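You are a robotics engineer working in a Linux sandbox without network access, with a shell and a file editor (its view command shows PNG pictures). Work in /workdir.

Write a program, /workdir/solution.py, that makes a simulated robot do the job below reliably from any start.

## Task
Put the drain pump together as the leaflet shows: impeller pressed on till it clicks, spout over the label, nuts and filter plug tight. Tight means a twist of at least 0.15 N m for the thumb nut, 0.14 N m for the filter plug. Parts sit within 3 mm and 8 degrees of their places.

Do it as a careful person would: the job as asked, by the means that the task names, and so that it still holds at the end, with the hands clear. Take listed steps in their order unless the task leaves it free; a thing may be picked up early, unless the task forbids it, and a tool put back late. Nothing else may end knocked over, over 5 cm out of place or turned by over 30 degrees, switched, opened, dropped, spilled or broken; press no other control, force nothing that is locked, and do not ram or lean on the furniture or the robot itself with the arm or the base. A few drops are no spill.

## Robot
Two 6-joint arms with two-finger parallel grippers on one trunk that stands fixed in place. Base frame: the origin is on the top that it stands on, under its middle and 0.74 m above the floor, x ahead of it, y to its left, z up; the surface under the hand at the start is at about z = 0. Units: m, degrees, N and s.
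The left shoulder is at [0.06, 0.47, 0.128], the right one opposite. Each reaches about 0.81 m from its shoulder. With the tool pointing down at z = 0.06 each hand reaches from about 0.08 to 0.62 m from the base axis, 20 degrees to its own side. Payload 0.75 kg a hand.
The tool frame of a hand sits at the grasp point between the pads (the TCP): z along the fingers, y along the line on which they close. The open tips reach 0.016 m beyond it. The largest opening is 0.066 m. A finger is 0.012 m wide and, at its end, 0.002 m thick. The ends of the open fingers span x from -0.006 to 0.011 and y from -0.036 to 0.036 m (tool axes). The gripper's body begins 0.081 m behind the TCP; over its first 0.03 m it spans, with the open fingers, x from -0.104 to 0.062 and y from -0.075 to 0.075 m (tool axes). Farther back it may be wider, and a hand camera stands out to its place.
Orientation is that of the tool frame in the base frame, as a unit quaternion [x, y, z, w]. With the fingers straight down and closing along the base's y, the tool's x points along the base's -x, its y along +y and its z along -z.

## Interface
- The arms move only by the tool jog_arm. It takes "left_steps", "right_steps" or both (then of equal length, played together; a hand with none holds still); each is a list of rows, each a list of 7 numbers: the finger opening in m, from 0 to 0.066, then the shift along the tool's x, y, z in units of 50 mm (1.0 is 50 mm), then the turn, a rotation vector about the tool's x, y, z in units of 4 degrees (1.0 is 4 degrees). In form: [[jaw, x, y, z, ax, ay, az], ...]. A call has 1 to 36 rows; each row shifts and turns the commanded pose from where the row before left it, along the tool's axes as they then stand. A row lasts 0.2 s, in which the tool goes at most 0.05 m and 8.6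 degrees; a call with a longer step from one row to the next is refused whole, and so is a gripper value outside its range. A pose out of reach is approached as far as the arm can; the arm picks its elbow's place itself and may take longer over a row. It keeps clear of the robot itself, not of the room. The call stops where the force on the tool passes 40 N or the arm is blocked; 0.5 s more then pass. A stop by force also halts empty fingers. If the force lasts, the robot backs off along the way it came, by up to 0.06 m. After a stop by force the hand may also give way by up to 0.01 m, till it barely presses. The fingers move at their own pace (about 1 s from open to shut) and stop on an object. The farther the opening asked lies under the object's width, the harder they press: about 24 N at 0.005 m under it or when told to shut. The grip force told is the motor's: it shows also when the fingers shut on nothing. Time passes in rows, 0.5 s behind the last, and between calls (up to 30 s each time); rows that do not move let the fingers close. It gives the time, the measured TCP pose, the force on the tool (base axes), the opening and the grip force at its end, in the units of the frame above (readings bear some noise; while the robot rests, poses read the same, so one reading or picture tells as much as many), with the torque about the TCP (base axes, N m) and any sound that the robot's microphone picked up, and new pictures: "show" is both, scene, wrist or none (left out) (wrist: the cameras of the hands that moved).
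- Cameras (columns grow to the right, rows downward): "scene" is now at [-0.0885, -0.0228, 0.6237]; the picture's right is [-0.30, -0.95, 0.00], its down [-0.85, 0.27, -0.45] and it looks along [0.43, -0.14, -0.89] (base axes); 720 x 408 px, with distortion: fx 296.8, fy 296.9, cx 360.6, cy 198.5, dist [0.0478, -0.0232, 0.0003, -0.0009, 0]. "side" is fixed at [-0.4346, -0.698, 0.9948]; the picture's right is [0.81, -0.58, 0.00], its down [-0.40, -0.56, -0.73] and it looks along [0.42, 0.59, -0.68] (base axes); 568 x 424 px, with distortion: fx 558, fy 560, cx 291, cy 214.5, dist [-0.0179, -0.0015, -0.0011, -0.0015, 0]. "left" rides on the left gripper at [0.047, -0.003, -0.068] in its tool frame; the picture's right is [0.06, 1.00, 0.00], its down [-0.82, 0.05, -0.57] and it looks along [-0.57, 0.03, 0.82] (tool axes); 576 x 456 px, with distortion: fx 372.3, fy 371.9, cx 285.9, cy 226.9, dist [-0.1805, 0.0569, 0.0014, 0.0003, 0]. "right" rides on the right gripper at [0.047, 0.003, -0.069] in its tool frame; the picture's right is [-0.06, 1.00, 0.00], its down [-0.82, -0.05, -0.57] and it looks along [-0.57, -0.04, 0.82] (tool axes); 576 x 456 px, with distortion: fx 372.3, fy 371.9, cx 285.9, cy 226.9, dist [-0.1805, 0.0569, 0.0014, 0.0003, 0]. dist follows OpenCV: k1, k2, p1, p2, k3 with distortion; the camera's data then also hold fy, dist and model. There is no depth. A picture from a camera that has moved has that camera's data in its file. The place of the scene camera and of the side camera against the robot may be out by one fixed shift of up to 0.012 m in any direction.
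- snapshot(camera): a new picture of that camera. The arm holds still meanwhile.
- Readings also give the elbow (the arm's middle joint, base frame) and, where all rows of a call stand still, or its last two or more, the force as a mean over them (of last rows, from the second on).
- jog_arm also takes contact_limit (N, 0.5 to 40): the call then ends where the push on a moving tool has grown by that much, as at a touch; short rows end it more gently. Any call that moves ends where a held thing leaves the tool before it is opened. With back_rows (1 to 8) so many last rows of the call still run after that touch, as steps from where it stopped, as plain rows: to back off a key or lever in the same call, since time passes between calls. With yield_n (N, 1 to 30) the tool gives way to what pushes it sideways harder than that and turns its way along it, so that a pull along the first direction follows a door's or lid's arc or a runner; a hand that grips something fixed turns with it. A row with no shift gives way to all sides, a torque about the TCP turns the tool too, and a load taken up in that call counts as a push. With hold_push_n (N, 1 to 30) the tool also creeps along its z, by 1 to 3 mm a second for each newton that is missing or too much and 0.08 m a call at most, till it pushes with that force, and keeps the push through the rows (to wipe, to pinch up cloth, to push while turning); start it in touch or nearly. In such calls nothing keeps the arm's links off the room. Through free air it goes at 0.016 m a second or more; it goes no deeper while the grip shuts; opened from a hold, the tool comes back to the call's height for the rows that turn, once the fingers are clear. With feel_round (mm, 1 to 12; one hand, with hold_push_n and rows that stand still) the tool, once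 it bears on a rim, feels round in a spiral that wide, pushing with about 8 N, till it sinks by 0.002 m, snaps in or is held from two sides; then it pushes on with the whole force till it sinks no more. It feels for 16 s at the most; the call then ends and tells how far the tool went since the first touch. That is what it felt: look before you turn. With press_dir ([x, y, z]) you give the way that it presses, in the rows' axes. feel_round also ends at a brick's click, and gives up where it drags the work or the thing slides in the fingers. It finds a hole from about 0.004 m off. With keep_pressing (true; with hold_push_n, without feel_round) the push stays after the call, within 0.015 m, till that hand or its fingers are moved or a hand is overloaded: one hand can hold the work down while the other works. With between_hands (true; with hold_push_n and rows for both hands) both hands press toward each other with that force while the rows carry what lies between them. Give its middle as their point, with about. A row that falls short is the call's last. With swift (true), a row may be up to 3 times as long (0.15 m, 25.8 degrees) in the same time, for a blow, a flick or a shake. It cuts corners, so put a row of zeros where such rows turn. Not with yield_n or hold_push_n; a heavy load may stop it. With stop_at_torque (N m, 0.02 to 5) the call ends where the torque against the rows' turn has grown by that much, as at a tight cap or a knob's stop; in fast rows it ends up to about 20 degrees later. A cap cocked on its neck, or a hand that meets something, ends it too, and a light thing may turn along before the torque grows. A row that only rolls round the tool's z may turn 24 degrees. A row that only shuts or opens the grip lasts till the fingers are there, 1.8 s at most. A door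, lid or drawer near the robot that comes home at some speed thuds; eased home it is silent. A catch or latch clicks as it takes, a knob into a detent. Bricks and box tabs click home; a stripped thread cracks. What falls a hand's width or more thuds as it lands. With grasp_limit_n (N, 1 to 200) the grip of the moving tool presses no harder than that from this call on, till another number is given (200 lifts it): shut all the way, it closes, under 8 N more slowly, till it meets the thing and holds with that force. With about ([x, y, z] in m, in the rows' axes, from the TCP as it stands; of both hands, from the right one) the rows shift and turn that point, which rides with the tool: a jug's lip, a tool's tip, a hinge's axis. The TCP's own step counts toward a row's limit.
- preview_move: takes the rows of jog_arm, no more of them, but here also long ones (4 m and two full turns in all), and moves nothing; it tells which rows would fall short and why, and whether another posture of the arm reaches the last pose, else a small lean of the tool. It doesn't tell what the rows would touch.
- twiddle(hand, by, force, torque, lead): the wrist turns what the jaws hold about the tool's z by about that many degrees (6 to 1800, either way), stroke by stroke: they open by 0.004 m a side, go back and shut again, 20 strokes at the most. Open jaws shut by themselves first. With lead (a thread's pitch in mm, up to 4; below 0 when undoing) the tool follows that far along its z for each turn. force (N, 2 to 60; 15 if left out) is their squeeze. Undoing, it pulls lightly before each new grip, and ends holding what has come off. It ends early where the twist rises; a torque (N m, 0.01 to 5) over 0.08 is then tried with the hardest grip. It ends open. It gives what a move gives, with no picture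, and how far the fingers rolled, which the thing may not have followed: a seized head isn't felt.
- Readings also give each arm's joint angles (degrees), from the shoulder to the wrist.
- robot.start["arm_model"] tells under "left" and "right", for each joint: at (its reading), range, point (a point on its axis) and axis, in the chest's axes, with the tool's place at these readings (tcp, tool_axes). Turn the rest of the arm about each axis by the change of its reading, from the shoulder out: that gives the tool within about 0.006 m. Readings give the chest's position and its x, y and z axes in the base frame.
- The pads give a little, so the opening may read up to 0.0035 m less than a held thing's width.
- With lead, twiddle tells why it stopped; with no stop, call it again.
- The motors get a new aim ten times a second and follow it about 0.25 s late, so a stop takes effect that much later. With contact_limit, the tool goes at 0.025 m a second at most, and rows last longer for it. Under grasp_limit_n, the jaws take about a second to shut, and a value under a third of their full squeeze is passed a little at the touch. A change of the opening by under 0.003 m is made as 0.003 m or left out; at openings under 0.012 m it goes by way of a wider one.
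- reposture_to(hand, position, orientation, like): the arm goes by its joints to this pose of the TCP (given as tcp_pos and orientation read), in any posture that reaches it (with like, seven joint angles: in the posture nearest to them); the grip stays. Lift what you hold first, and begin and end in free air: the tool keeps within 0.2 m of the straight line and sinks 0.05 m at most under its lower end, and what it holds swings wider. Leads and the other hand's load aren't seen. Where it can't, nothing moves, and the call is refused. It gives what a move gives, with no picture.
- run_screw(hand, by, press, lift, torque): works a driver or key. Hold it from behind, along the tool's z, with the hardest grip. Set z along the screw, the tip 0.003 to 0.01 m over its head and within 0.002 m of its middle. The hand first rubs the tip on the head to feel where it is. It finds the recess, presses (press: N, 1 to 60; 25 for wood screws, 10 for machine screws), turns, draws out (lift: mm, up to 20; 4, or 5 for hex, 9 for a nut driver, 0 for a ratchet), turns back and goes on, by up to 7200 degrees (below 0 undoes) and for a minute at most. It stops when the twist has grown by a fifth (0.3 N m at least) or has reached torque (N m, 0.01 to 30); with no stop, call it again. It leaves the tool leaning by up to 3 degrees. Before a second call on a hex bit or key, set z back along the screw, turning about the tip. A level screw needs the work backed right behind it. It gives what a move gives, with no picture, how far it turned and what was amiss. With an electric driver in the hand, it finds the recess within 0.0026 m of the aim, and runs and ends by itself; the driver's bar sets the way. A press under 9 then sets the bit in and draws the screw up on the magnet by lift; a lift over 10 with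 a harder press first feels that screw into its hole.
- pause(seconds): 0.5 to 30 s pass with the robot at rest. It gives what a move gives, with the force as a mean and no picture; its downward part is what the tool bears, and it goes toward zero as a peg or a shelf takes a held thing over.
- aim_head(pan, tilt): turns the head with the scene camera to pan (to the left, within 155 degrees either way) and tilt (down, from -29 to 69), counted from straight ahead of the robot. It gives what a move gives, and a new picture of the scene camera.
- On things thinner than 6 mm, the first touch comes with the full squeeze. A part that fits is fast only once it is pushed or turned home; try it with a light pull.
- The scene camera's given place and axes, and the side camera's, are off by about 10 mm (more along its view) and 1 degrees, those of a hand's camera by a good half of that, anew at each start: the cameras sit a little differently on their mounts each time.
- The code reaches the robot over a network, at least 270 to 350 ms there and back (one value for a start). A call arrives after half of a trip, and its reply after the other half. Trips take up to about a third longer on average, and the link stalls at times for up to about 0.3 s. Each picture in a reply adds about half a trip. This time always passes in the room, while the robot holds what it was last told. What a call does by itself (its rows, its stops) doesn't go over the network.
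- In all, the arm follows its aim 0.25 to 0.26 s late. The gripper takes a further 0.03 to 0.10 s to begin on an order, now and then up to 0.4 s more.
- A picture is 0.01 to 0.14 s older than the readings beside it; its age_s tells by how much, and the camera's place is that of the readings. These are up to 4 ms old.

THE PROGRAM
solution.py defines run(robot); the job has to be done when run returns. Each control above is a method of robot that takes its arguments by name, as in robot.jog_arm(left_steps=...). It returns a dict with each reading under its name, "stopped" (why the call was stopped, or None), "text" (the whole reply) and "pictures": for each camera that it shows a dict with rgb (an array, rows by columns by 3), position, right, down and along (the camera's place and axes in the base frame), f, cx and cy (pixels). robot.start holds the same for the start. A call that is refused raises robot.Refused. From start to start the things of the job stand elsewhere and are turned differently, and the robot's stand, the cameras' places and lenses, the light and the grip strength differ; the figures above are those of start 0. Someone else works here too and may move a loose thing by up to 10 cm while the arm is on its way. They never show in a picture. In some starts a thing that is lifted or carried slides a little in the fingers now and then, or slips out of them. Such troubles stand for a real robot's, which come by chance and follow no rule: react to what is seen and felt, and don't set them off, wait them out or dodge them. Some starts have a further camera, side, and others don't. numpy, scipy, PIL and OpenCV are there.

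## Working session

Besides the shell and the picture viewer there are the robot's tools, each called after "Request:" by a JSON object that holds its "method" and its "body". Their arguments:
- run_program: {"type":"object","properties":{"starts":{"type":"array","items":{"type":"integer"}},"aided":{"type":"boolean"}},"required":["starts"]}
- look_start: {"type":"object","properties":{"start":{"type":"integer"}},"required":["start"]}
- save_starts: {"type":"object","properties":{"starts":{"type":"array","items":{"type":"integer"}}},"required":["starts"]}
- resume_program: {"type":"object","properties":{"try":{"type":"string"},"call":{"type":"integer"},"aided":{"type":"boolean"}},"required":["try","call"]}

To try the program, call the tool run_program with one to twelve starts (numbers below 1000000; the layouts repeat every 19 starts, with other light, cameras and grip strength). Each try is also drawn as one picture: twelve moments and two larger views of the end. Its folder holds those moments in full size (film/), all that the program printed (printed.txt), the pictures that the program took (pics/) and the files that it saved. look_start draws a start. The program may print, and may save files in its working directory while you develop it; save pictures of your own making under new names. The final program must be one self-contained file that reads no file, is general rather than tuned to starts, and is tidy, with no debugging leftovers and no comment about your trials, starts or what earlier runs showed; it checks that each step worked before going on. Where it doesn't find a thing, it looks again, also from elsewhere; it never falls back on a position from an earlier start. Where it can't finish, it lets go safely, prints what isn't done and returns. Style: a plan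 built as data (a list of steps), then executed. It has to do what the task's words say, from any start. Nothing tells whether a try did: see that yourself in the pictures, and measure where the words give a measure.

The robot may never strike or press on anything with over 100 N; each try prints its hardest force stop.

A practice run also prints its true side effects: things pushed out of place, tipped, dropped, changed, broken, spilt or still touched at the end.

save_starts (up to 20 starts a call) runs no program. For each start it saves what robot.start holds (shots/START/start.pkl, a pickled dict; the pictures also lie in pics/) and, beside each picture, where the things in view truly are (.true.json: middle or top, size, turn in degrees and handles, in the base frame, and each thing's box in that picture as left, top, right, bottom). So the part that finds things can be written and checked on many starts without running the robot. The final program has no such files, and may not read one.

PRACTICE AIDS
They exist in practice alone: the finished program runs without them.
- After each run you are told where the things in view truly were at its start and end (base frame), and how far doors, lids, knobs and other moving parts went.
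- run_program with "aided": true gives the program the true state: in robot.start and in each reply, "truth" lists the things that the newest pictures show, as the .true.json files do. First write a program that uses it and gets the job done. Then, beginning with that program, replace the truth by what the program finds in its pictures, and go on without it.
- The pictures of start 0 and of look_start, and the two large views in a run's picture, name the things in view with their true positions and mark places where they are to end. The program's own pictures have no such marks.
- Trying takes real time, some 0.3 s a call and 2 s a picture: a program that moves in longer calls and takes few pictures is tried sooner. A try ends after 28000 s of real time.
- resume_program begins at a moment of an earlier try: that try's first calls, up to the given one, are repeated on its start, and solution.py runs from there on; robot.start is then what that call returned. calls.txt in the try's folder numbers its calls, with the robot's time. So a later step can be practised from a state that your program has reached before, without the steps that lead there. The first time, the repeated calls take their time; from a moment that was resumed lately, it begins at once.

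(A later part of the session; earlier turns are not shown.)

```bash
cd /workdir && cat src/10_geometry.py src/20_vision.py | grep -v '# dev$'
```

```text
from contextlib import suppress
from copy import copy, deepcopy
from dataclasses import dataclass
from functools import cache
from itertools import product

import cv2
import numpy as np
from scipy.spatial.transform import Rotation

DEG = np.pi / 180
UP = np.array([0.0, 0.0, 1.0])


# ---------------------------------------------------------------- poses

def rotation(vector):
    x, y, z = vector
    angle = np.sqrt(x * x + y * y + z * z)
    k = np.array([[0, -z, y], [z, 0, -x], [-y, x, 0]])
    if angle < 1e-9:
        return np.eye(3) + k
    return np.eye(3) + np.sin(angle) / angle * k + (1 - np.cos(angle)) / angle ** 2 * k @ k


def rotvec(matrix):
    return Rotation.from_matrix(matrix).as_rotvec()


def frame(position=(0, 0, 0), axes=None):
    pose = np.eye(4)
    pose[:3, 3] = position
    if axes is not None:
        pose[:3, :3] = axes
    return pose


def upright(position, yaw=0.0):
    return frame(position, rotation(UP * yaw))


def step(six):
    """The pose of a shift (first three numbers) and a rotation vector (last three)."""
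    return frame(six[:3], rotation(six[3:]))


def unstep(pose):
    return np.r_[pose[:3, 3], rotvec(pose[:3, :3])]


def inverse(pose):
    return frame(-pose[:3, :3].T @ pose[:3, 3], pose[:3, :3].T)


def carry(pose, points):
    return np.asarray(points, float) @ pose[:3, :3].T + pose[:3, 3]


def shifted(pose, by):
    return frame(pose[:3, 3] + by, pose[:3, :3])


def yaw_of(pose):
    return np.arctan2(pose[1, 0], pose[0, 0])


def tilt_of(pose):
    return np.arccos(np.clip(pose[2, 2], -1, 1))


def wrap(angle, period=2 * np.pi):
    return (angle + period / 2) % period - period / 2


def unit(vectors):
    return vectors / (np.linalg.norm(vectors, axis=-1, keepdims=True) + 1e-12)


def spread(x, y, z, tilt, yaw):
    """The covariance of a pose from standard deviations in mm and degrees."""
    return np.diag(np.square([x, y, z, tilt * DEG, tilt * DEG, yaw * DEG]))


def line(start, goal, stride, turn=6 * DEG):
    """Poses along the straight way to the goal."""
    way = unstep(inverse(start) @ goal)
    count = int(max(np.linalg.norm(way[:3]) / stride, np.linalg.norm(way[3:]) / turn)) + 1
    return [start @ step(way * k / count) for k in range(1, count + 1)]


def jacobian(function, x, delta):
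    base = function(x)
    return base, np.stack([(function(x + d) - base) / d.sum() for d in np.diag(delta)], axis=1)


# ---------------------------------------------------------------- shapes

# A cue tells how a surface differs from what lies beside it, as weights on the logarithms
# of red, green, blue and the least of the three.
CUES = {
    "any": (0, 0, 0, 0),
    "dark": (-0.33, -0.33, -0.33, 0),
    "light": (0.33, 0.33, 0.33, 0),
    "white": (0, 0, 0, 1.2),
    "grey": (-0.8, 0, 0.8, 0),
    "red": (0.7, -0.7, 0, 0),
    "orange": (1.2, -1.2, 0, 0),
    "yellow": (0.3, 0.5, -0.8, 0),
    "teal": (-1.0, 1.0, 0, 0),
    "blue": (-0.6, 0, 0.6, 0),
    "pale blue": (-1.2, 0, 1.2, 0),
}


def spokes(radius):
    angles = np.linspace(0, 2 * np.pi, int(16 + 1.6 * radius), endpoint=False)
    return np.c_[np.cos(angles), np.sin(angles), 0 * angles]


class Tube:
    """An upright cylinder, with a bore if `bore` is given; `face` is the cue of its end against its side."""

    def __init__(self, radius, low, high, cue, at=(0, 0), bore=0.0, weight=1.0, face="any"):
        self.radius, self.low, self.high, self.bore = radius, low, high, bore
        self.cue, self.face, self.at, self.weight = cue, face, np.array([*at, 0.0]), weight

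    def holds(self, points, margin):
        r = np.hypot(points[..., 0] - self.at[0], points[..., 1] - self.at[1])
        z = points[..., 2]
        inside = (r < self.radius + margin) & (z > self.low - margin) & (z < self.high + margin)
        return inside & (r > self.bore - margin) if self.bore else inside

    def edges(self, eye):
        """Yields points, tangents, outward directions and the cue of each visible run of edge."""
        for radius, outward in ((self.radius, 1), (self.bore, -1))[:2 if self.bore else 1]:
            radial = spokes(radius)
            for z, cap in ((self.high, 1), (self.low, -1)):
                points = self.at + radius * radial + z * UP
                wall_seen = outward * ((eye - points) * radial).sum(1) > 0
                cap_seen = cap * (eye[2] - z) > 0
                tangents = np.cross(UP, radial)
                normals = outward * radial + cap * UP
                if outward < 0 and radius < 15 and cap_seen:
                    yield points, tangents, radial, "dark"
                    continue
                outline = wall_seen != cap_seen
                yield points[outline], tangents[outline], normals[outline], self.cue
                crease = wall_seen & cap_seen
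                yield points[crease], tangents[crease], outward * radial[crease], self.face
        toward = (eye - self.at) * (1, 1, 0)
        cos = self.radius / max(np.linalg.norm(toward), 1e-6)
        count = int((self.high - self.low) / 3)
        if cos < 1 and count > 1:
            heights = np.linspace(self.low, self.high, count + 2)[1:-1, None] * UP
            for side in (1, -1):
                normal = rotation(UP * side * np.arccos(cos)) @ unit(toward)
                yield (self.at + self.radius * normal + heights, np.tile(UP, (count, 1)),
                       np.tile(normal, (count, 1)), self.cue)


class Block:
    """A box between two corners."""

    def __init__(self, low, high, cue, pitch=4.0, weight=1.0):
        self.low, self.high = np.array(low, float), np.array(high, float)
        self.cue, self.pitch, self.weight = cue, pitch, weight

    def holds(self, points, margin):
        return ((points > self.low - margin) & (points < self.high + margin)).all(-1)

    def edges(self, eye):
        axes, ends = np.eye(3), {-1: self.low, 1: self.high}
        for along, a, b in ((0, 1, 2), (1, 2, 0), (2, 0, 1)):
            count = int((self.high[along] - self.low[along]) / self.pitch)
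            for side_a, side_b in ((1, 1), (1, -1), (-1, 1), (-1, -1)):
                seen = (int(side_a * (eye[a] - ends[side_a][a]) > 0)
                        + int(side_b * (eye[b] - ends[side_b][b]) > 0))
                if not seen or count < 2:
                    continue
                points = np.empty((count, 3))
                points[:, along] = np.linspace(self.low[along], self.high[along], count + 2)[1:-1]
                points[:, a], points[:, b] = ends[side_a][a], ends[side_b][b]
                yield (points, np.tile(axes[along], (count, 1)),
                       np.tile(side_a * axes[a] + side_b * axes[b], (count, 1)),
                       self.cue if seen == 1 else "any")


class Spot:
    """A round patch or opening in a level face."""

    def __init__(self, radius, height, at=(0, 0), cue="dark", weight=1.0):
        self.radius, self.centre, self.cue, self.weight = radius, np.array([*at, height]), cue, weight

    def holds(self, points, margin):
        return np.zeros(points.shape[:-1], bool)

    def edges(self, eye):
        if eye[2] > self.centre[2]:
            radial = spokes(self.radius)
            yield self.centre + self.radius * radial, np.cross(UP, radial), radial, self.cue


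class Placed:
    """A solid at another pose."""

    def __init__(self, solid, pose):
        self.solid, self.pose, self.cue, self.weight = solid, pose, solid.cue, solid.weight

    def holds(self, points, margin):
        return self.solid.holds(carry(inverse(self.pose), points), margin)

    def edges(self, eye):
        turn = self.pose[:3, :3].T
        for points, tangents, normals, cue in self.solid.edges(carry(inverse(self.pose), eye)):
            yield carry(self.pose, points), tangents @ turn, normals @ turn, cue


@cache
def skin(*solids):
    """Points all over the edges of solids."""
    eyes = 999 * np.r_[np.eye(3), -np.eye(3)] + 9
    points = np.concatenate([run[0] for solid in solids for eye in eyes for run in solid.edges(eye)])
    return points[np.unique(np.round(points / 4), axis=0, return_index=True)[1]]


class Outline:
    """Edge samples of a thing, in its own frame."""

    def __init__(self, points, tangents, normals, cues, weights):
        self.points, self.tangents, self.normals = points, tangents, normals
        self.cues, self.weights = cues, weights

    def part(self, keep):
        return Outline(self.points[keep], self.tangents[keep], self.normals[keep],
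                       self.cues[keep], self.weights[keep])


RAY_STEPS = np.r_[np.arange(0.8, 12, 1.0), np.arange(12, 110, 2.5)]


def crosses(solids, starts, directions, margin):
    points = starts[:, None] + RAY_STEPS[None, :, None] * directions[:, None]
    hit = np.zeros(len(starts), bool)
    for solid in solids:
        hit |= solid.holds(points, margin).any(1)
    return hit


def outline_of(solids, eye, screens=()):
    """The edges that `eye` sees; `screens` are other things, as (solids, pose in this frame)."""
    runs = []
    for solid in solids:
        alike = [other for other in solids if other.cue == solid.cue and other is not solid]
        for points, tangents, normals, cue in solid.edges(eye) if solid.weight else ():
            cues = np.tile(np.array(CUES[cue], float), (len(points), 1))
            if cue == solid.cue and alike:
                beside = points + 0.7 * normals
                cues[crosses(alike, beside, unit(beside - eye), 0.3)] = 0
            runs.append((points, tangents, normals, cues, np.full(len(points), solid.weight)))
    edges = Outline(*(np.concatenate(column) for column in zip(*runs)))
    toward = unit(eye - edges.points)
    hidden = crosses(solids, edges.points, toward, -0.25)
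    for others, pose in screens:
        back = inverse(pose)
        hidden |= crosses(others, carry(back, edges.points), toward @ back[:3, :3].T, 0.8)
    return edges.part(~hidden)


# ---------------------------------------------------------------- pictures

class Picture:
    def __init__(self, data):
        rgb = data["rgb"].astype(np.float32)
        self.height, self.width = rgb.shape[:2]
        self.root = cv2.GaussianBlur(16 * np.sqrt(rgb + 4), (0, 0), 0.6)
        self.log = cv2.GaussianBlur(np.log(np.dstack([rgb, rgb.min(2)]) + 12), (0, 0), 0.8)
        self.hidden = np.zeros((self.height, self.width), np.float32)
        self.focal = np.array([data["f"], data.get("fy", data["f"])])
        self.centre = np.array([data["cx"], data["cy"]])
        self.distortion = np.array(data.get("dist", np.zeros(5)), float)
        axes = np.array([data["right"], data["down"], data["along"]]).T
        self.camera = frame(1000 * np.array(data["position"]), Rotation.from_matrix(axes).as_matrix())

    def pixels(self, points):
        """Where points of the camera's frame show."""
        depth = np.maximum(points[..., 2], 1.0)
        x, y = points[..., 0] / depth, points[..., 1] / depth
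        r2 = np.minimum(x * x + y * y, 2.0)
        k1, k2, p1, p2, k3 = self.distortion
        gain = 1 + r2 * (k1 + r2 * (k2 + r2 * k3))
        return np.stack([x * gain + 2 * p1 * x * y + p2 * (r2 + 2 * x * x),
                         y * gain + p1 * (r2 + 2 * y * y) + 2 * p2 * x * y], -1) * self.focal + self.centre

    @staticmethod
    def sample(image, pixels):
        pixels = np.clip(pixels, -9, 9999).astype(np.float32)
        return cv2.remap(image, pixels[..., 0], pixels[..., 1], cv2.INTER_LINEAR,
                         borderMode=cv2.BORDER_REPLICATE)

    def shows(self, pixels):
        inside = ((pixels > 3) & (pixels < (self.width - 4, self.height - 4))).all(-1)
        return inside & (self.sample(self.hidden, pixels.reshape(-1, *pixels.shape[-2:])) < 0.5).reshape(inside.shape)

    def place(self, edges, poses):
        """Pixels and outward pixel normals of the edges, for a stack of poses in the camera's frame."""
        turn = poses[:, :3, :3].transpose(0, 2, 1)
        points = edges.points @ turn + poses[:, None, :3, 3]
        tangents, normals = edges.tangents @ turn, edges.normals @ turn
        plane = np.cross(points, tangents)
        outward = np.sign((plane * normals).sum(-1, keepdims=True))
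        return self.pixels(points), unit(plane[..., :2]) * outward

    @staticmethod
    def contrast(drop, cues):
        """How well a drop in log colour across an edge suits its cue, from -0.5 to 1."""
        signed = np.clip((drop * cues).sum(-1) / 0.3, -0.5, 1)
        plain = np.minimum(np.abs(drop).max(-1) / 0.3, 1) * 0.7
        return np.where(cues.any(-1), signed, plain)

    def scores(self, edges, poses, gap):
        pixels, normals = self.place(edges, poses)
        drop = self.sample(self.log, pixels - gap * normals) - self.sample(self.log, pixels + gap * normals)
        value = np.where(self.shows(pixels), self.contrast(drop, edges.cues), 0.15)
        return value @ edges.weights / edges.weights.sum()

    def patches(self, shape, points):
        """How much it looks as if something of a shape's colour and size lay at each of these points."""
        points = carry(inverse(self.camera), points)
        pixels, radii = self.pixels(points), shape.girth * self.focal[0] / np.maximum(points[:, 2], 60)
        tint = cv2.GaussianBlur(self.log @ np.float32(CUES[shape.tint]), (0, 0), 0.15 * np.median(radii))
        rings = [pixels[:, None] + size * radii[:, None, None] * spokes(0)[:, :2] for size in (0.4, 0.85, 1.5)]
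        inner, outer, around = (np.where(self.shows(ring), self.sample(tint, ring), np.median(tint)) for ring in rings)
        inside = np.sort(np.c_[inner, outer])[:, 12:].mean(1)
        return (inside - np.sort(around)[:, 6:].mean(1)) * self.shows(pixels[None])[0]

    def nearest_edges(self, edges, pose, reach):
        """For each sample the best edge across it: pixels, normals, offsets, strengths and what shows."""
        pixels, normals = (a[0] for a in self.place(edges, pose[None]))
        offsets = np.arange(-reach - 2, reach + 2.1, 0.5)
        line = pixels[:, None] + offsets[None, :, None] * normals[:, None]
        aside = (normals[:, ::-1] * (1.2, -1.2))[:, None]
        root, log = (sum(self.sample(image, line + k * aside) for k in (-1, 0, 1)) / 3
                     for image in (self.root, self.log))
        slope = np.linalg.norm(root[:, 2:] - root[:, :-2], axis=2)
        before, here, after = slope[:, 1:-3], slope[:, 2:-2], slope[:, 3:-1]
        offsets = offsets[3:-3]
        strength = self.contrast(log[:, :-6] - log[:, 6:], edges.cues[:, None])
        strength = np.where((here >= after) & (here > before) & (here > 3), strength, 0)
        merit = strength * np.minimum(here, 40) ** 0.4 * np.exp(-(offsets / reach) ** 2)
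        best = np.arange(len(pixels)), merit.argmax(1)
        a, b, c = before[best], here[best], after[best]
        fine = 0.25 * np.clip((a - c) / np.minimum(a - 2 * b + c, -1e-6), -1, 1)
        shows = self.shows(pixels)
        return pixels, normals, offsets[best[1]] + fine, np.maximum(strength[best], 0) * shows, shows


class Match:
    """A thing's pose in the camera's frame, what the edges tell of it, and how well they fit."""

    def __init__(self, pose, information, quality, seen, score):
        self.pose, self.information = pose, information
        self.quality, self.seen, self.score = quality, seen, score


def refine(picture, edges, pose, prior, covariance, reaches=(5, 3, 2, 2)):
    """Pulls a pose onto the picture's edges."""
    stiffness = np.linalg.inv(covariance)
    rough = max(1.0, 0.45 * picture.focal[0] / np.linalg.norm(pose[:3, 3]))    # in pixels: what the shapes leave out
    for reach in reaches:
        reach = max(reach, 2 * rough)
        pixels, normals, offsets, strength, shows = picture.nearest_edges(edges, pose, reach)
        goals = pixels + offsets[:, None] * normals

        def misfit(six):
            return ((picture.pixels(carry(pose @ step(six), edges.points)) - goals) * normals).sum(1)

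        errors, slopes = jacobian(misfit, np.zeros(6), np.array([0.01] * 3 + [1e-4] * 3))
        away, six = unstep(inverse(prior) @ pose), np.zeros(6)
        for _ in range(4):
            left = errors + slopes @ six
            weights = edges.weights * np.minimum(2 * strength, 1) / (1 + (left / (0.3 * reach)) ** 2)
            information = slopes.T @ (slopes * weights[:, None])
            six = -np.linalg.solve(information + stiffness, slopes.T @ (weights * errors) + stiffness @ away)
        pose = pose @ step(six)
    met = edges.weights * np.minimum(2 * strength, 1) * np.exp(-((errors + slopes @ six) / rough) ** 2)
    importance = np.where(edges.cues.any(1), 1.0, 0.5)
    visible, whole = (edges.weights * importance) @ shows, edges.weights @ importance
    quality = met @ importance / max(visible, 1e-6)
    away = unstep(inverse(prior) @ pose)
    score = (met @ importance + 0.2 * (whole - visible)) / whole - 0.002 * away @ stiffness @ away
    return Match(pose, information, quality, visible / whole, score)


def varied(pose, sixes):
    steps = np.tile(np.eye(4), (len(sixes), 1, 1))
    steps[:, :3, :3] = Rotation.from_rotvec(sixes[:, 3:]).as_matrix()
    steps[:, :3, 3] = sixes[:, :3]
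    return pose @ steps


def locate(picture, outline, prior, covariance, gap=4.0):
    """Finds a thing near its prior pose; `outline` gives its edges for a pose in the camera's frame."""
    random = np.random.default_rng(1)
    edges = outline(prior)
    if len(edges.points) < 12:
        return Match(prior, np.zeros((6, 6)), 0.0, 0.0, 0.0)
    few = edges.part(random.permutation(len(edges.points))[:110])
    root = np.linalg.cholesky(covariance)
    trial = picture.place(few, varied(prior, np.r_[np.zeros((1, 6)), root.T]))[0]
    sway = np.sqrt(np.minimum(np.square(trial[1:] - trial[0]).sum(-1), 1e5).mean(1))

    def distinct(draws, merits, apart, most):
        """The best draws that lie so many pixels apart."""
        order = np.argsort(-merits)[:400]
        pixels, kept = picture.place(few, varied(prior, draws[order] @ root.T))[0], []
        for k in range(len(order)):
            if len(kept) < most and (np.square(pixels[kept] - pixels[k]).sum(-1).mean(-1) > apart ** 2).all():
                kept.append(k)
        return draws[order[kept]]

    starts = [prior]
    if sway.max() > 1.0:
        count = int(np.clip(25 * np.square(sway).sum() / gap ** 2, 300, 9000))
        draws = random.normal(size=(count, 6)) * 1.2
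        merits = picture.scores(few, varied(prior, draws @ root.T), gap) - 0.002 * np.square(draws).sum(1)
        draws = distinct(draws, merits, 0.7 * gap, 24)
        for width in (gap, 0.7 * gap, 0.5 * gap):
            stride = np.minimum(0.7, 0.7 * width / (sway + 1e-6))
            brood = draws[:, None] + random.normal(size=(len(draws), 50, 6)) * stride
            brood[:, 0] = draws
            merits = picture.scores(few, varied(prior, brood.reshape(-1, 6) @ root.T), max(width, 1.5))
            merits = merits.reshape(len(draws), -1) - 0.002 * np.square(brood).sum(2)
            draws = distinct(brood[np.arange(len(draws)), merits.argmax(1)], merits.max(1), 0.6 * width, len(draws) * 3 // 5 + 1)
        starts += list(varied(prior, draws @ root.T))
    reaches = (gap + 1, max(0.75 * gap, 2), 2)
    best = max((refine(picture, edges, start, prior, covariance, reaches) for start in starts),
               key=lambda match: match.score)
    edges = outline(best.pose)
    if len(edges.points) < 12:
        return Match(prior, np.zeros((6, 6)), 0.0, 0.0, 0.0)
    return refine(picture, edges, best.pose, prior, covariance, (3, 2, 2))


def seen_as(solids, screens=()):
    """The outline function of a thing; `screens` are (solids, pose in the camera's frame)."""
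    def outline(pose):
        back = inverse(pose)
        return outline_of(solids, back[:3, 3], [(others, back @ place) for others, place in screens])
    return outline


def sweep(picture, camera, shape, centre, reach, height, gap, count=4):
    """Tries a shape upright all over a level area; gives its best poses there, best first."""
    back, found = inverse(camera), []
    cell = max(2 * shape.radius, 40)
    ticks = np.arange(-np.ceil(reach / cell), np.ceil(reach / cell) + 1) * cell
    for x, y in ((x, y) for x in ticks for y in ticks if np.hypot(x, y) < reach + cell / 2):
        middle = np.array([centre[0] + x, centre[1] + y, 0.0])
        seen = carry(back, middle)
        aside = np.abs(picture.pixels(seen) - picture.centre) - picture.focal * cell / max(seen[2], 1)
        if seen[2] < 60 or (aside > picture.centre).any():
            continue
        pitch = 1.3 * gap * np.linalg.norm(seen) / picture.focal[0]
        steps = np.arange(-cell / 2, cell / 2, pitch)
        spots = np.array([middle + (a, b, 0) for a in steps for b in steps])
        spots[:, 2] = height(spots)
        for yaw in np.arange(0, shape.period or 1e-6, min(1.4 * pitch / shape.radius, 20 * DEG)):
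            poses = np.tile(upright((0, 0, 0), yaw), (len(spots), 1, 1))
            poses[:, :3, 3] = spots
            edges = outline_of(shape.solids, carry(inverse(upright(spots.mean(0), yaw)), camera[:3, 3]))
            telling = np.flatnonzero(edges.cues.any(1))
            edges = edges.part(telling[::len(telling) // 80 + 1])
            scores = picture.scores(edges, back @ poses, gap)
            found += [(scores[k], poses[k], edges, pitch) for k in np.argsort(-scores)[:2]]
    jitter, finer, best = np.random.default_rng(1).uniform(-1, 1, (200, 6)), [], []
    for _, pose, edges, pitch in sorted(found, key=lambda entry: -entry[0])[:80]:
        poses = varied(pose, jitter * pitch * (1, 1, 0, 0, 0, bool(shape.period) / shape.radius))
        scores = picture.scores(edges, back @ poses, 0.7 * gap)
        finer.append((scores.max(), poses[scores.argmax()]))
    for _, pose in sorted(finer, key=lambda entry: -entry[0]):
        if len(best) < count and all(np.linalg.norm((pose - other)[:3, 3]) > 0.7 * shape.radius for other in best):
            best.append(pose)
    return best


def attitudes(shape):
    """Axes for all the ways in which a shape may lie."""
    count = 70 if shape.period else 130
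    for k in range(count // 2 + 4 if shape.reversible else count):
        tilt, bearing = np.arccos(1 - 2 * k / (count - 1)), 2.39996 * k
        for spin in np.arange(0, shape.period or 1e-6, 26 * DEG):
            yield Rotation.from_euler("ZYZ", (bearing, tilt, spin)).as_matrix()


def tumble(views, shape, centre, play, floor):
    """Finds how a shape lies over a floor, within `play` of a centre. `views` are pictures, each with its
    outline function. Gives the mean score and the pose."""
    random, pivot = np.random.default_rng(1), frame(shape.middle())

    def best_near(pose, sixes, blur):
        poses, scores = varied(pose @ pivot, sixes) @ inverse(pivot), 0
        for picture, _ in views:
            back = inverse(picture.camera)
            edges = outline_of(shape.solids, carry(inverse(pose), picture.camera[:3, 3]))
            edges = edges.part(slice(None, None, len(edges.points) // 100 + 1))
            scores = scores + picture.scores(edges, back @ poses, max(blur * picture.focal[0] / carry(back, centre)[2], 2))
        return scores.max(), poses[scores.argmax()]

    poses = [frame(centre, axes) @ inverse(pivot) for axes in attitudes(shape)]
    poses = [pose for pose in poses if carry(pose, skin(*shape.solids))[:, 2].min() > min(floor, centre[2] - shape.size()) - 2 * play]
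    for shift, turn, blur, keep in ((play / 2, 3, 0.22, 70), (0.1 * shape.size(), 9, 0.15, 35),
                                    (0.06 * shape.size(), 6, 0.1, 20), (0.03 * shape.size(), 3, 0.06, 20)):
        sixes = random.normal(size=(100 * len(views), 6)) @ np.sqrt(spread(shift, shift, shift, turn, turn * bool(shape.period)))
        sixes[0] = 0
        ranked = sorted((best_near(pose, sixes, blur * shape.size()) for pose in poses), key=lambda entry: -entry[0])
        poses = [pose for _, pose in ranked[:keep]]
    starts = []
    for pose in poses:
        if len(starts) < 4 and all(np.abs((pose - other)[:3, 0 if shape.period else 2:3]).max() > 0.45 for other in starts):
            starts.append(pose)
    return max((fit_all(views, shape, pose) for pose in starts), key=lambda entry: entry[0])


def fit_all(views, shape, pose):
    """Pulls a pose onto the edges of several pictures, round by round."""
    lever = np.eye(6)
    lever[:3, 3:] = np.cross(np.eye(3), shape.middle())
    for across, tilt in ((1 + 0.08 * shape.size(), 6), (1.5, 3)):
        covariance, scores = lever @ spread(across, across, across, tilt, tilt if shape.period else 0.1) @ lever.T, []
        for picture, outline in views:
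            match = locate(picture, outline, inverse(picture.camera) @ pose, covariance, 3)
            covariance = np.linalg.inv(np.linalg.inv(covariance) + match.information) + spread(0.8, 0.8, 0.8, 1, 0.1)
            pose = picture.camera @ match.pose
            scores.append(match.score)
    return np.mean(scores), pose
```

```bash
cd /workdir && cat src/30_things.py src/40_filter.py src/50_arm.py | grep -v '# dev$'
```

```text
# ---------------------------------------------------------------- the things, in mm

@dataclass(eq=False)
class Shape:
    solids: list
    height: float
    radius: float
    period: float = 0.0            # of its symmetry about z; 0 if it is round
    rests: tuple = (0.0,)          # heights over its board at which it may lie
    stand: Tube = None             # the room that its stand takes up on the board
    tint: str = "any"              # the cue of the patch as which it shows from afar
    girth: float = 25.0            # and that patch's radius
    reversible: bool = False       # whether it is the same either way up
    bulk: float = 0.5              # the share of its height at which the middle of its bulk lies

    def middle(self):
        return self.bulk * self.height * UP

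    def size(self):
        return (self.radius ** 2 * self.height / 2) ** (1 / 3)


UNDERSIDE = frame(axes=np.diag([1.0, -1.0, -1.0]))


# The motor's frame: x from the label to the coil, y along the studs, z up from the table.
FLANGE = 55.0
SPIGOT_TOP = 59.6
STUD_SPAN = 47.0
STUD_TOP = 87.0
MOTOR_FLANGE = Block((-37.1, -60.2, 49.3), (37.1, 60.2, FLANGE), "dark")
MOTOR_BASE = Block((-55, -74.9, 0.3), (55, 74.9, 4.3), "grey", pitch=5, weight=0.5)
MOTOR = Shape([
    MOTOR_FLANGE,
    MOTOR_BASE,
    Tube(26.08, FLANGE, SPIGOT_TOP, "any", bore=22.35, weight=0.7),
    Spot(10.77, FLANGE),
    Tube(3.0, FLANGE, STUD_TOP - 1, "any", at=(0, STUD_SPAN), weight=0.2),
    Tube(3.0, FLANGE, STUD_TOP - 1, "any", at=(0, -STUD_SPAN), weight=0.2),
    Block((-32, -33.4, 4), (30, 33.4, 49.3), "any", weight=0),
    Block((30, -25.8, 7), (50, 25.8, 37), "orange", pitch=2.5, weight=0.5),
], STUD_TOP, 70, 360 * DEG)

BOARD_TOP = 11.0
BOARD_HALF = 98.9
BOARD = Shape([Block((-BOARD_HALF, -BOARD_HALF, 3), (BOARD_HALF, BOARD_HALF, BOARD_TOP), "pale blue", pitch=5)],
              BOARD_TOP, 140, 90 * DEG)
# The room of the leaflet's easel, in the frame of the left board, behind which it stands.
EASEL = Placed(Block((0, -150, -20), (250, 370, 300), "any"), frame((130, 0, 0), rotation((0, 20 * DEG, 0))))

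ROTOR = Shape([Tube(9.85, 0, 30, "dark", face="light"), Tube(4.0, 30, 58.5, "any", weight=0.5), Spot(2.9, 60, cue="any", weight=3)],
              60, 10, stand=Tube(17, 0, 11, "any"), tint="dark", girth=12, bulk=0.3)
PLATE = Shape([Tube(21.5, 0, 4, "light"), Tube(10.45, 4, 13, "yellow"), Spot(4.4, 13), Placed(Spot(4.4, 0), UNDERSIDE)],
              13, 21.5, tint="yellow", girth=11)
SEAL = Shape([Tube(9.35, 0, 9, "blue"), Spot(4.25, 9, weight=0.5), Placed(Spot(4.25, 0, weight=0.5), UNDERSIDE)],
             9, 9.5, tint="blue", girth=9, reversible=True)
IMPELLER = Shape([Tube(8.5, 0, 13.5, "yellow")]
                 + [Placed(Block((8.5, -1.29, 2), (19, 1.29, 11.3), "yellow", pitch=2.2), upright((0, 0, 0), k * 90 * DEG))
                    for k in range(4)], 14, 19, 90 * DEG, tint="yellow", girth=13, reversible=True)
GASKET = Shape([Tube(34.5, 0, 6, "red", bore=27.1)], 6, 34.5, rests=(8.0, 0.0), stand=Tube(38, 0, 6.5, "any"),
               tint="red", girth=35, reversible=True)

EAR_TOP = 6.6
NECK_TOP = 66.0
SPOUT = frame((0, 0, 23.7), rotation((0, -90 * DEG, 0)))
HOUSING = Shape([
    Tube(34.7, 2, 5.4, "white", weight=0.5),
    Tube(28.7, 5.4, 43.65, "white"),
    Tube(20.1, 43.65, NECK_TOP, "white"),
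    Spot(15.43, NECK_TOP, weight=2),
    Block((-11.1, 31, 2), (11.1, 62, EAR_TOP), "white"),
    Block((-11.1, -62, 2), (11.1, -31, EAR_TOP), "white"),
    Spot(3.5, EAR_TOP, (0, STUD_SPAN), weight=2),
    Spot(3.5, EAR_TOP, (0, -STUD_SPAN), weight=2),
    Placed(Spot(26, -2), UNDERSIDE),
    Placed(Spot(3.5, -2, (0, STUD_SPAN), weight=2), UNDERSIDE),
    Placed(Spot(3.5, -2, (0, -STUD_SPAN), weight=2), UNDERSIDE),
    Placed(Tube(10.65, 28, 56.5, "white"), SPOUT),
    Placed(Spot(7.6, 56.5, weight=2), SPOUT),
], NECK_TOP, 63, 360 * DEG)
NUT = Shape([Tube(12.0, 4.9, 14.85, "yellow"), Spot(2.9, 14.85, cue="any", weight=2), Tube(8.7, 0, 4.9, "yellow"),
             Placed(Spot(2.9, 0, weight=2), UNDERSIDE)], 15, 12.5, tint="yellow", girth=12)
PLUG = Shape([Tube(21.5, 26.5, 41.2, "teal", weight=0.5), Spot(19.9, 42, cue="any", weight=1.5),
              Tube(14.0, 0, 26.5, "teal", weight=0.5)], 42, 22,
             rests=(4.0, 0.0), stand=Tube(20, 0, 29, "any"), tint="teal", girth=22, bulk=0.6)

TRUNK = Block((-999, -160, -9), (35, 160, 999), "any")    # the room of the robot's trunk

TIP = 15.7       # how far the fingertips reach beyond the TCP
PAD = 3.8        # the middle of the fingertips along the tool's x
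WIDEST = 66.0


class Fingers:
    """Both fingers as a solid in the tool's frame."""

    def __init__(self, opening):
        self.opening = opening

    def holds(self, points, margin):
        x, y, up = points[..., 0], np.abs(points[..., 1]) - self.opening / 2, TIP - points[..., 2]
        return np.min([up, x + 1.15 + 0.35 * up, 8.8 + 0.2 * up - x, y - 0.1 * up, 1.6 + 0.44 * up - y], axis=0) > -margin


def finger_outline(opening):
    """The edges of both fingers in the tool's frame."""
    runs = []
    for side in (1, -1):
        for start, end, outward, count in (
                ((-1.15, 0, TIP), (-16.85, 4.4, -30), (-1, -1, 0), 22),
                ((-1.15, 0, TIP), (8.8, 0, TIP), (0, -1, 0.3), 7),
                ((8.8, 1.6, TIP), (17.86, 21.9, -30), (1, 0.3, 0), 22)):
            points = (np.linspace(start, end, count + 2)[1:-1] + (0, opening / 2, 0)) * (1, side, 1)
            runs.append((points, np.tile(unit(points[-1] - points[0]), (count, 1)),
                         np.tile(np.multiply(outward, (1, side, 1)), (count, 1)),
                         np.tile(CUES["dark"], (count, 1)), np.ones(count)))
    return Outline(*(np.concatenate(column) for column in zip(*runs)))


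@cache
def hand_hull(opening):
    """Points on the outside of the fingers and under the gripper's body and camera, in the tool's frame."""
    fingers = [(x, side * (opening / 2 + y), TIP - up) for up in range(0, 72, 4) for side in (1, -1)
               for x in np.linspace(-1.2 - 0.42 * up, 8.8 + 0.3 * up, 4) for y in (0.1 * up, 1.6 + 0.44 * up)]
    body = [(x, y, -81) for x in np.linspace(-104, 62, 12) for y in np.linspace(-75, 75, 11) if x > -50 or abs(y) < 35]
    camera = [(x, y, -58) for x in (35, 50, 65) for y in (-18, 0, 18)]
    return np.array(fingers + body + camera)


def finger_shadows(opening):
    """Each finger's silhouette from the hand's camera, as a polygon in the tool's frame."""
    corners = np.array([(-30, 8, -66), (-16.85, 4.4, -30), (-1.15, 0, TIP), (8.8, 0, TIP), (8.8, 1.6, TIP),
                        (13.3, 11.8, -7), (17.9, 21.9, -30), (27, 28, -38), (24, 45, -45), (0, 70, -60)])
    dense = np.concatenate([np.linspace(a, b, 5) for a, b in zip(corners, corners[1:])])
    return [(dense + (0, opening / 2, 0)) * (1, side, 1) for side in (1, -1)]


# ---------------------------------------------------------------- what is known

class Belief:
    """A Kalman filter over named groups of numbers."""

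    def __init__(self):
        self.mean, self.covariance, self.slices = np.zeros(0), np.zeros((0, 0)), {}

    def __getitem__(self, name):
        return self.mean[self.slices[name]]

    def start(self, name, mean, deviations):
        """Sets a group anew, apart from all others."""
        if name not in self.slices:
            self.slices[name] = slice(len(self.mean), len(self.mean) + len(mean))
            self.mean, self.covariance = np.pad(self.mean, (0, len(mean))), np.pad(self.covariance, (0, len(mean)))
        self.fade(name, 0.0, deviations)
        self.mean[self.slices[name]] = mean

    def fade(self, name, keep, deviations):
        """Lets a group drift toward zero, where it scatters by `deviations`."""
        group = self.slices[name]
        self.mean[group] *= keep
        self.covariance[group] *= keep
        self.covariance[:, group] *= keep
        self.loosen(name, np.sqrt(1 - keep ** 2) * np.asarray(deviations))

    def loosen(self, name, deviations):
        group = self.slices[name]
        self.covariance[group, group] += np.diag(np.square(deviations))

    def expect(self, pose_now, names, radius):
        """What a camera should see of a thing of this radius: the pose that `pose_now()` makes of the
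        named groups, its covariance with what blurred edges add, and its slopes."""
        pose, slopes = pose_now(), np.zeros((6, len(self.mean)))
        back = inverse(pose)
        for index in np.concatenate([np.arange(len(self.mean))[self.slices[name]] for name in names]):
            self.mean[index] += 1e-5
            change = back @ pose_now()
            self.mean[index] -= 1e-5
            slopes[:, index] = change[(0, 1, 2, 2, 0, 1), (3, 3, 3, 1, 2, 0)] / 1e-5
        blur = 0.0008 * np.linalg.norm(pose[:3, 3])
        noise = spread(blur, blur, blur, blur / radius / DEG, blur / radius / DEG)
        noise[:3, :3] += np.outer(back[:3, 3], back[:3, 3]) * (blur / radius) ** 2
        return pose, slopes @ self.covariance @ slopes.T + noise, slopes

    def learn(self, expectation, match):
        """Takes in a match that was found with this expectation as its prior."""
        pose, covariance, slopes = expectation
        gain = self.covariance @ slopes.T @ np.linalg.inv(covariance)
        after = np.linalg.inv(np.linalg.inv(covariance) + match.information)
        self.mean += gain @ unstep(inverse(pose) @ match.pose)
        self.covariance -= gain @ (covariance - after) @ gain.T


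# ---------------------------------------------------------------- the arms

class Trouble(Exception):
    """A step did not go as it should."""


class FellShort(Trouble):
    """The arm has stopped short of a pose, to keep clear of the robot."""


class Link:
    """The robot, its latest readings and what it has heard."""

    def __init__(self, robot):
        self.robot, self.reply, self.listeners, self.sounds = robot, robot.start, [], []

    def call(self, control, **arguments):
        try:
            reply = getattr(self.robot, control)(**arguments)
        except self.robot.Refused as refusal:
            raise Trouble(f"{control} was refused: {refusal}") from refusal
        self.reply = {**self.reply, **reply}
        self.sounds += [text for text in reply["text"].splitlines() if text.startswith("heard")]
        for listener in self.listeners:
            listener()
        return self.reply

    def picture(self, camera):
        self.call("pause", seconds=0.5)
        return Picture(self.call("snapshot", camera=camera)["pictures"][camera])


class Arm:
    """One arm in terms of its motors' angles. It aims beyond each joint's goal by what friction will hold back."""

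    JOINTS = [0, 1, 3, 4, 5, 6]
    STIFFNESS = 250e3    # of a joint, in N mm a radian
    # How far a joint trails its aim when it moves either way, and how much more for each mm of its level reach.
    TRAIL = {1: np.radians([0.3, 0.3, -0.05, 0.25, 0.35, 0.3]), -1: np.radians([-0.3, -0.1, 0, -0.25, -0.3, -0.3])}
    SAG = {1: np.radians([0, -0.001, 0, 0, 0, 0]), -1: np.radians([0, -0.0046, -0.0036, 0, 0, 0])}

    def __init__(self, link, side):
        self.link, self.side = link, side
        model = link.reply["arm_model"][side]
        chest = self.read_pose()[:3, 3] - 1000 * np.array(model["tcp"])
        self.zero = np.radians(model["at"])[self.JOINTS]
        self.limits = np.radians(model["range"])[self.JOINTS]
        self.axes = unit(np.array(model["axis"]))[self.JOINTS]
        self.points = 1000 * np.array(model["point"])[self.JOINTS] + chest
        self.home = frame(self.read_pose()[:3, 3], Rotation.from_matrix(np.transpose(model["tool_axes"])).as_matrix())
        self.trail = {way: trail.copy() for way, trail in self.TRAIL.items()}
        self.aim, self.jaw, self.drag = self.read_pose(), WIDEST, 0.02
        self.joints = self.read_joints()

    def reading(self, name):
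        return self.link.reply[f"{self.side}_{name}"]

    def read_pose(self):
        return frame(1000 * np.array(self.reading("tcp_pos")), Rotation.from_quat(self.reading("orientation")).as_matrix())

    def read_joints(self):
        """The joint angles, made finer by the pose that is read with them."""
        joints = np.radians(self.reading("joint angles"))[self.JOINTS]
        pose, slopes = self.forward(joints)
        weights = 1 / np.array([0.07] * 3 + [8e-4] * 3)
        system = np.r_[slopes * weights[:, None], np.eye(6) / 6e-4]
        misfit = np.r_[weights * self.gap(pose, self.read_pose()), np.zeros(6)]
        return joints + np.linalg.lstsq(system, misfit, rcond=None)[0]

    @staticmethod
    def gap(pose, goal):
        return np.r_[goal[:3, 3] - pose[:3, 3], rotvec(goal[:3, :3] @ pose[:3, :3].T)]

    def forward(self, joints):
        """The tool's pose and its slopes by the joints."""
        chain, axes, points = np.eye(4), np.empty((6, 3)), np.empty((6, 3))
        for k, (axis, point) in enumerate(zip(self.axes, self.points)):
            axes[k], points[k] = chain[:3, :3] @ axis, carry(chain, point)
            turn = rotation(axis * (joints[k] - self.zero[k]))
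            chain = chain @ frame(point - turn @ point, turn)
        pose = chain @ self.home
        return pose, np.r_[np.cross(axes, pose[:3, 3] - points).T, axes.T]

    def solve(self, goal, joints):
        for _ in range(40):
            pose, slopes = self.forward(joints)
            change = np.linalg.lstsq(slopes, self.gap(pose, goal), rcond=None)[0]
            size = np.abs(change).max()
            joints = joints + change * min(1, 0.3 / (size + 1e-12))
            if size < 1e-4:
                break
        if size > 1e-4 or (joints < self.limits[:, 0]).any() or (joints > self.limits[:, 1]).any():
            raise Trouble(f"the {self.side} arm cannot reach a pose")
        return joints

    def play(self, rows, **options):
        for first in range(0, len(rows), 36):
            reply = self.link.call("jog_arm", **{f"{self.side}_steps": rows[first:first + 36]}, **options)
            if reply["stopped"] or "out of reach" in reply["text"]:
                self.reposture(self.joints)
                raise Trouble(reply["stopped"]) if reply["stopped"] else FellShort(f"the {self.side} arm has fallen short")

    def send(self, aims, **options):
        """Plays commanded poses as rows."""
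        rows = []
        for aim in aims:
            for pose in line(self.aim, aim, 48, 8.3 * DEG):
                rows.append(self.row(self.aim, pose))
                self.aim = pose
        self.play(rows, **options)

    def row(self, start, goal):
        change = unstep(inverse(start) @ goal)
        return [self.jaw / 1000, *map(float, change[:3] / 50), *map(float, change[3:] / DEG / 4)]

    def can_follow(self, path):
        """Asks the robot, which also keeps clear of itself."""
        aims = [self.aim] + [self.aim_for(joints) for joints in path[::-len(path) // 12][::-1]]
        reply = self.link.call("preview_move", **{f"{self.side}_steps": list(map(self.row, aims, aims[1:]))})
        return "every row is in reach" in reply["text"]

    def twirl(self, *moves, **options):
        """Plays moves of (opening, shift, roll) along and about the tool's z. A bare roll stirs no other joint."""
        rows = []
        for self.jaw, shift, roll in moves:
            count = int(abs(roll) / (12.5 * DEG)) + 1
            rows += [[self.jaw / 1000, 0, 0, float(shift / count / 50), 0, 0, float(roll / count / DEG / 4)]] * count
            self.aim = self.aim @ upright((0, 0, shift), roll)
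        self.play(rows, **options)

    def twist(self):
        """The torque against a clockwise roll beyond the wrist's own drag, in N m."""
        return -self.read_pose()[:3, 2] @ self.reading("wrist_torque") - self.drag

    def aim_for(self, joints, ways=0, push=0.0):
        """The pose to command, so that joints moving these ways end at these angles and push down with this force."""
        levers = self.forward(joints)[1][2]
        ahead, back = (self.trail[way] + self.SAG[way] * np.abs(levers) for way in (1, -1))
        return self.forward(joints + (ahead + back) / 2 + ways * (ahead - back) / 2 - push * levers / self.STIFFNESS)[0]

    def follow(self, path, learn=True, push=0.0):
        """Takes the joints along a path. In free air it learns from where they end how far they trail."""
        start, aims = self.joints, []
        goal, turned, ways = start, start, np.zeros(6)
        for joints in path:
            moves = np.abs(joints - goal) > 0.03 * DEG
            turned = np.where(moves & (ways * (joints - goal) < 0), goal, turned)
            ways, goal = np.where(moves, np.sign(joints - goal), ways), np.where(moves, joints, goal)
            aims.append(self.aim_for(goal, ways, push))
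        self.send(aims + aims[-1:])
        if np.linalg.norm(self.gap(self.forward(goal)[0], self.read_pose())[:3]) > 20:
            self.reposture(self.joints)
            raise Trouble(f"the {self.side} arm has not got to its goal")
        if learn:
            telling = (turned == start) | (np.abs(goal - turned) > 1.5 * DEG)
            for way in (1, -1):
                self.trail[way] += 0.25 * (telling & (ways == way)) * np.clip(goal - self.joints, -DEG, DEG)

    def reposture(self, joints):
        """Goes by the joints; this also makes the commanded pose known again."""
        self.aim = self.aim_for(joints)
        like = np.array(self.reading("joint angles"))
        like[self.JOINTS] = joints / DEG
        self.link.call("reposture_to", hand=self.side, position=(self.aim[:3, 3] / 1000).tolist(),
                       orientation=Rotation.from_matrix(self.aim[:3, :3]).as_quat().tolist(), like=like.tolist())
```

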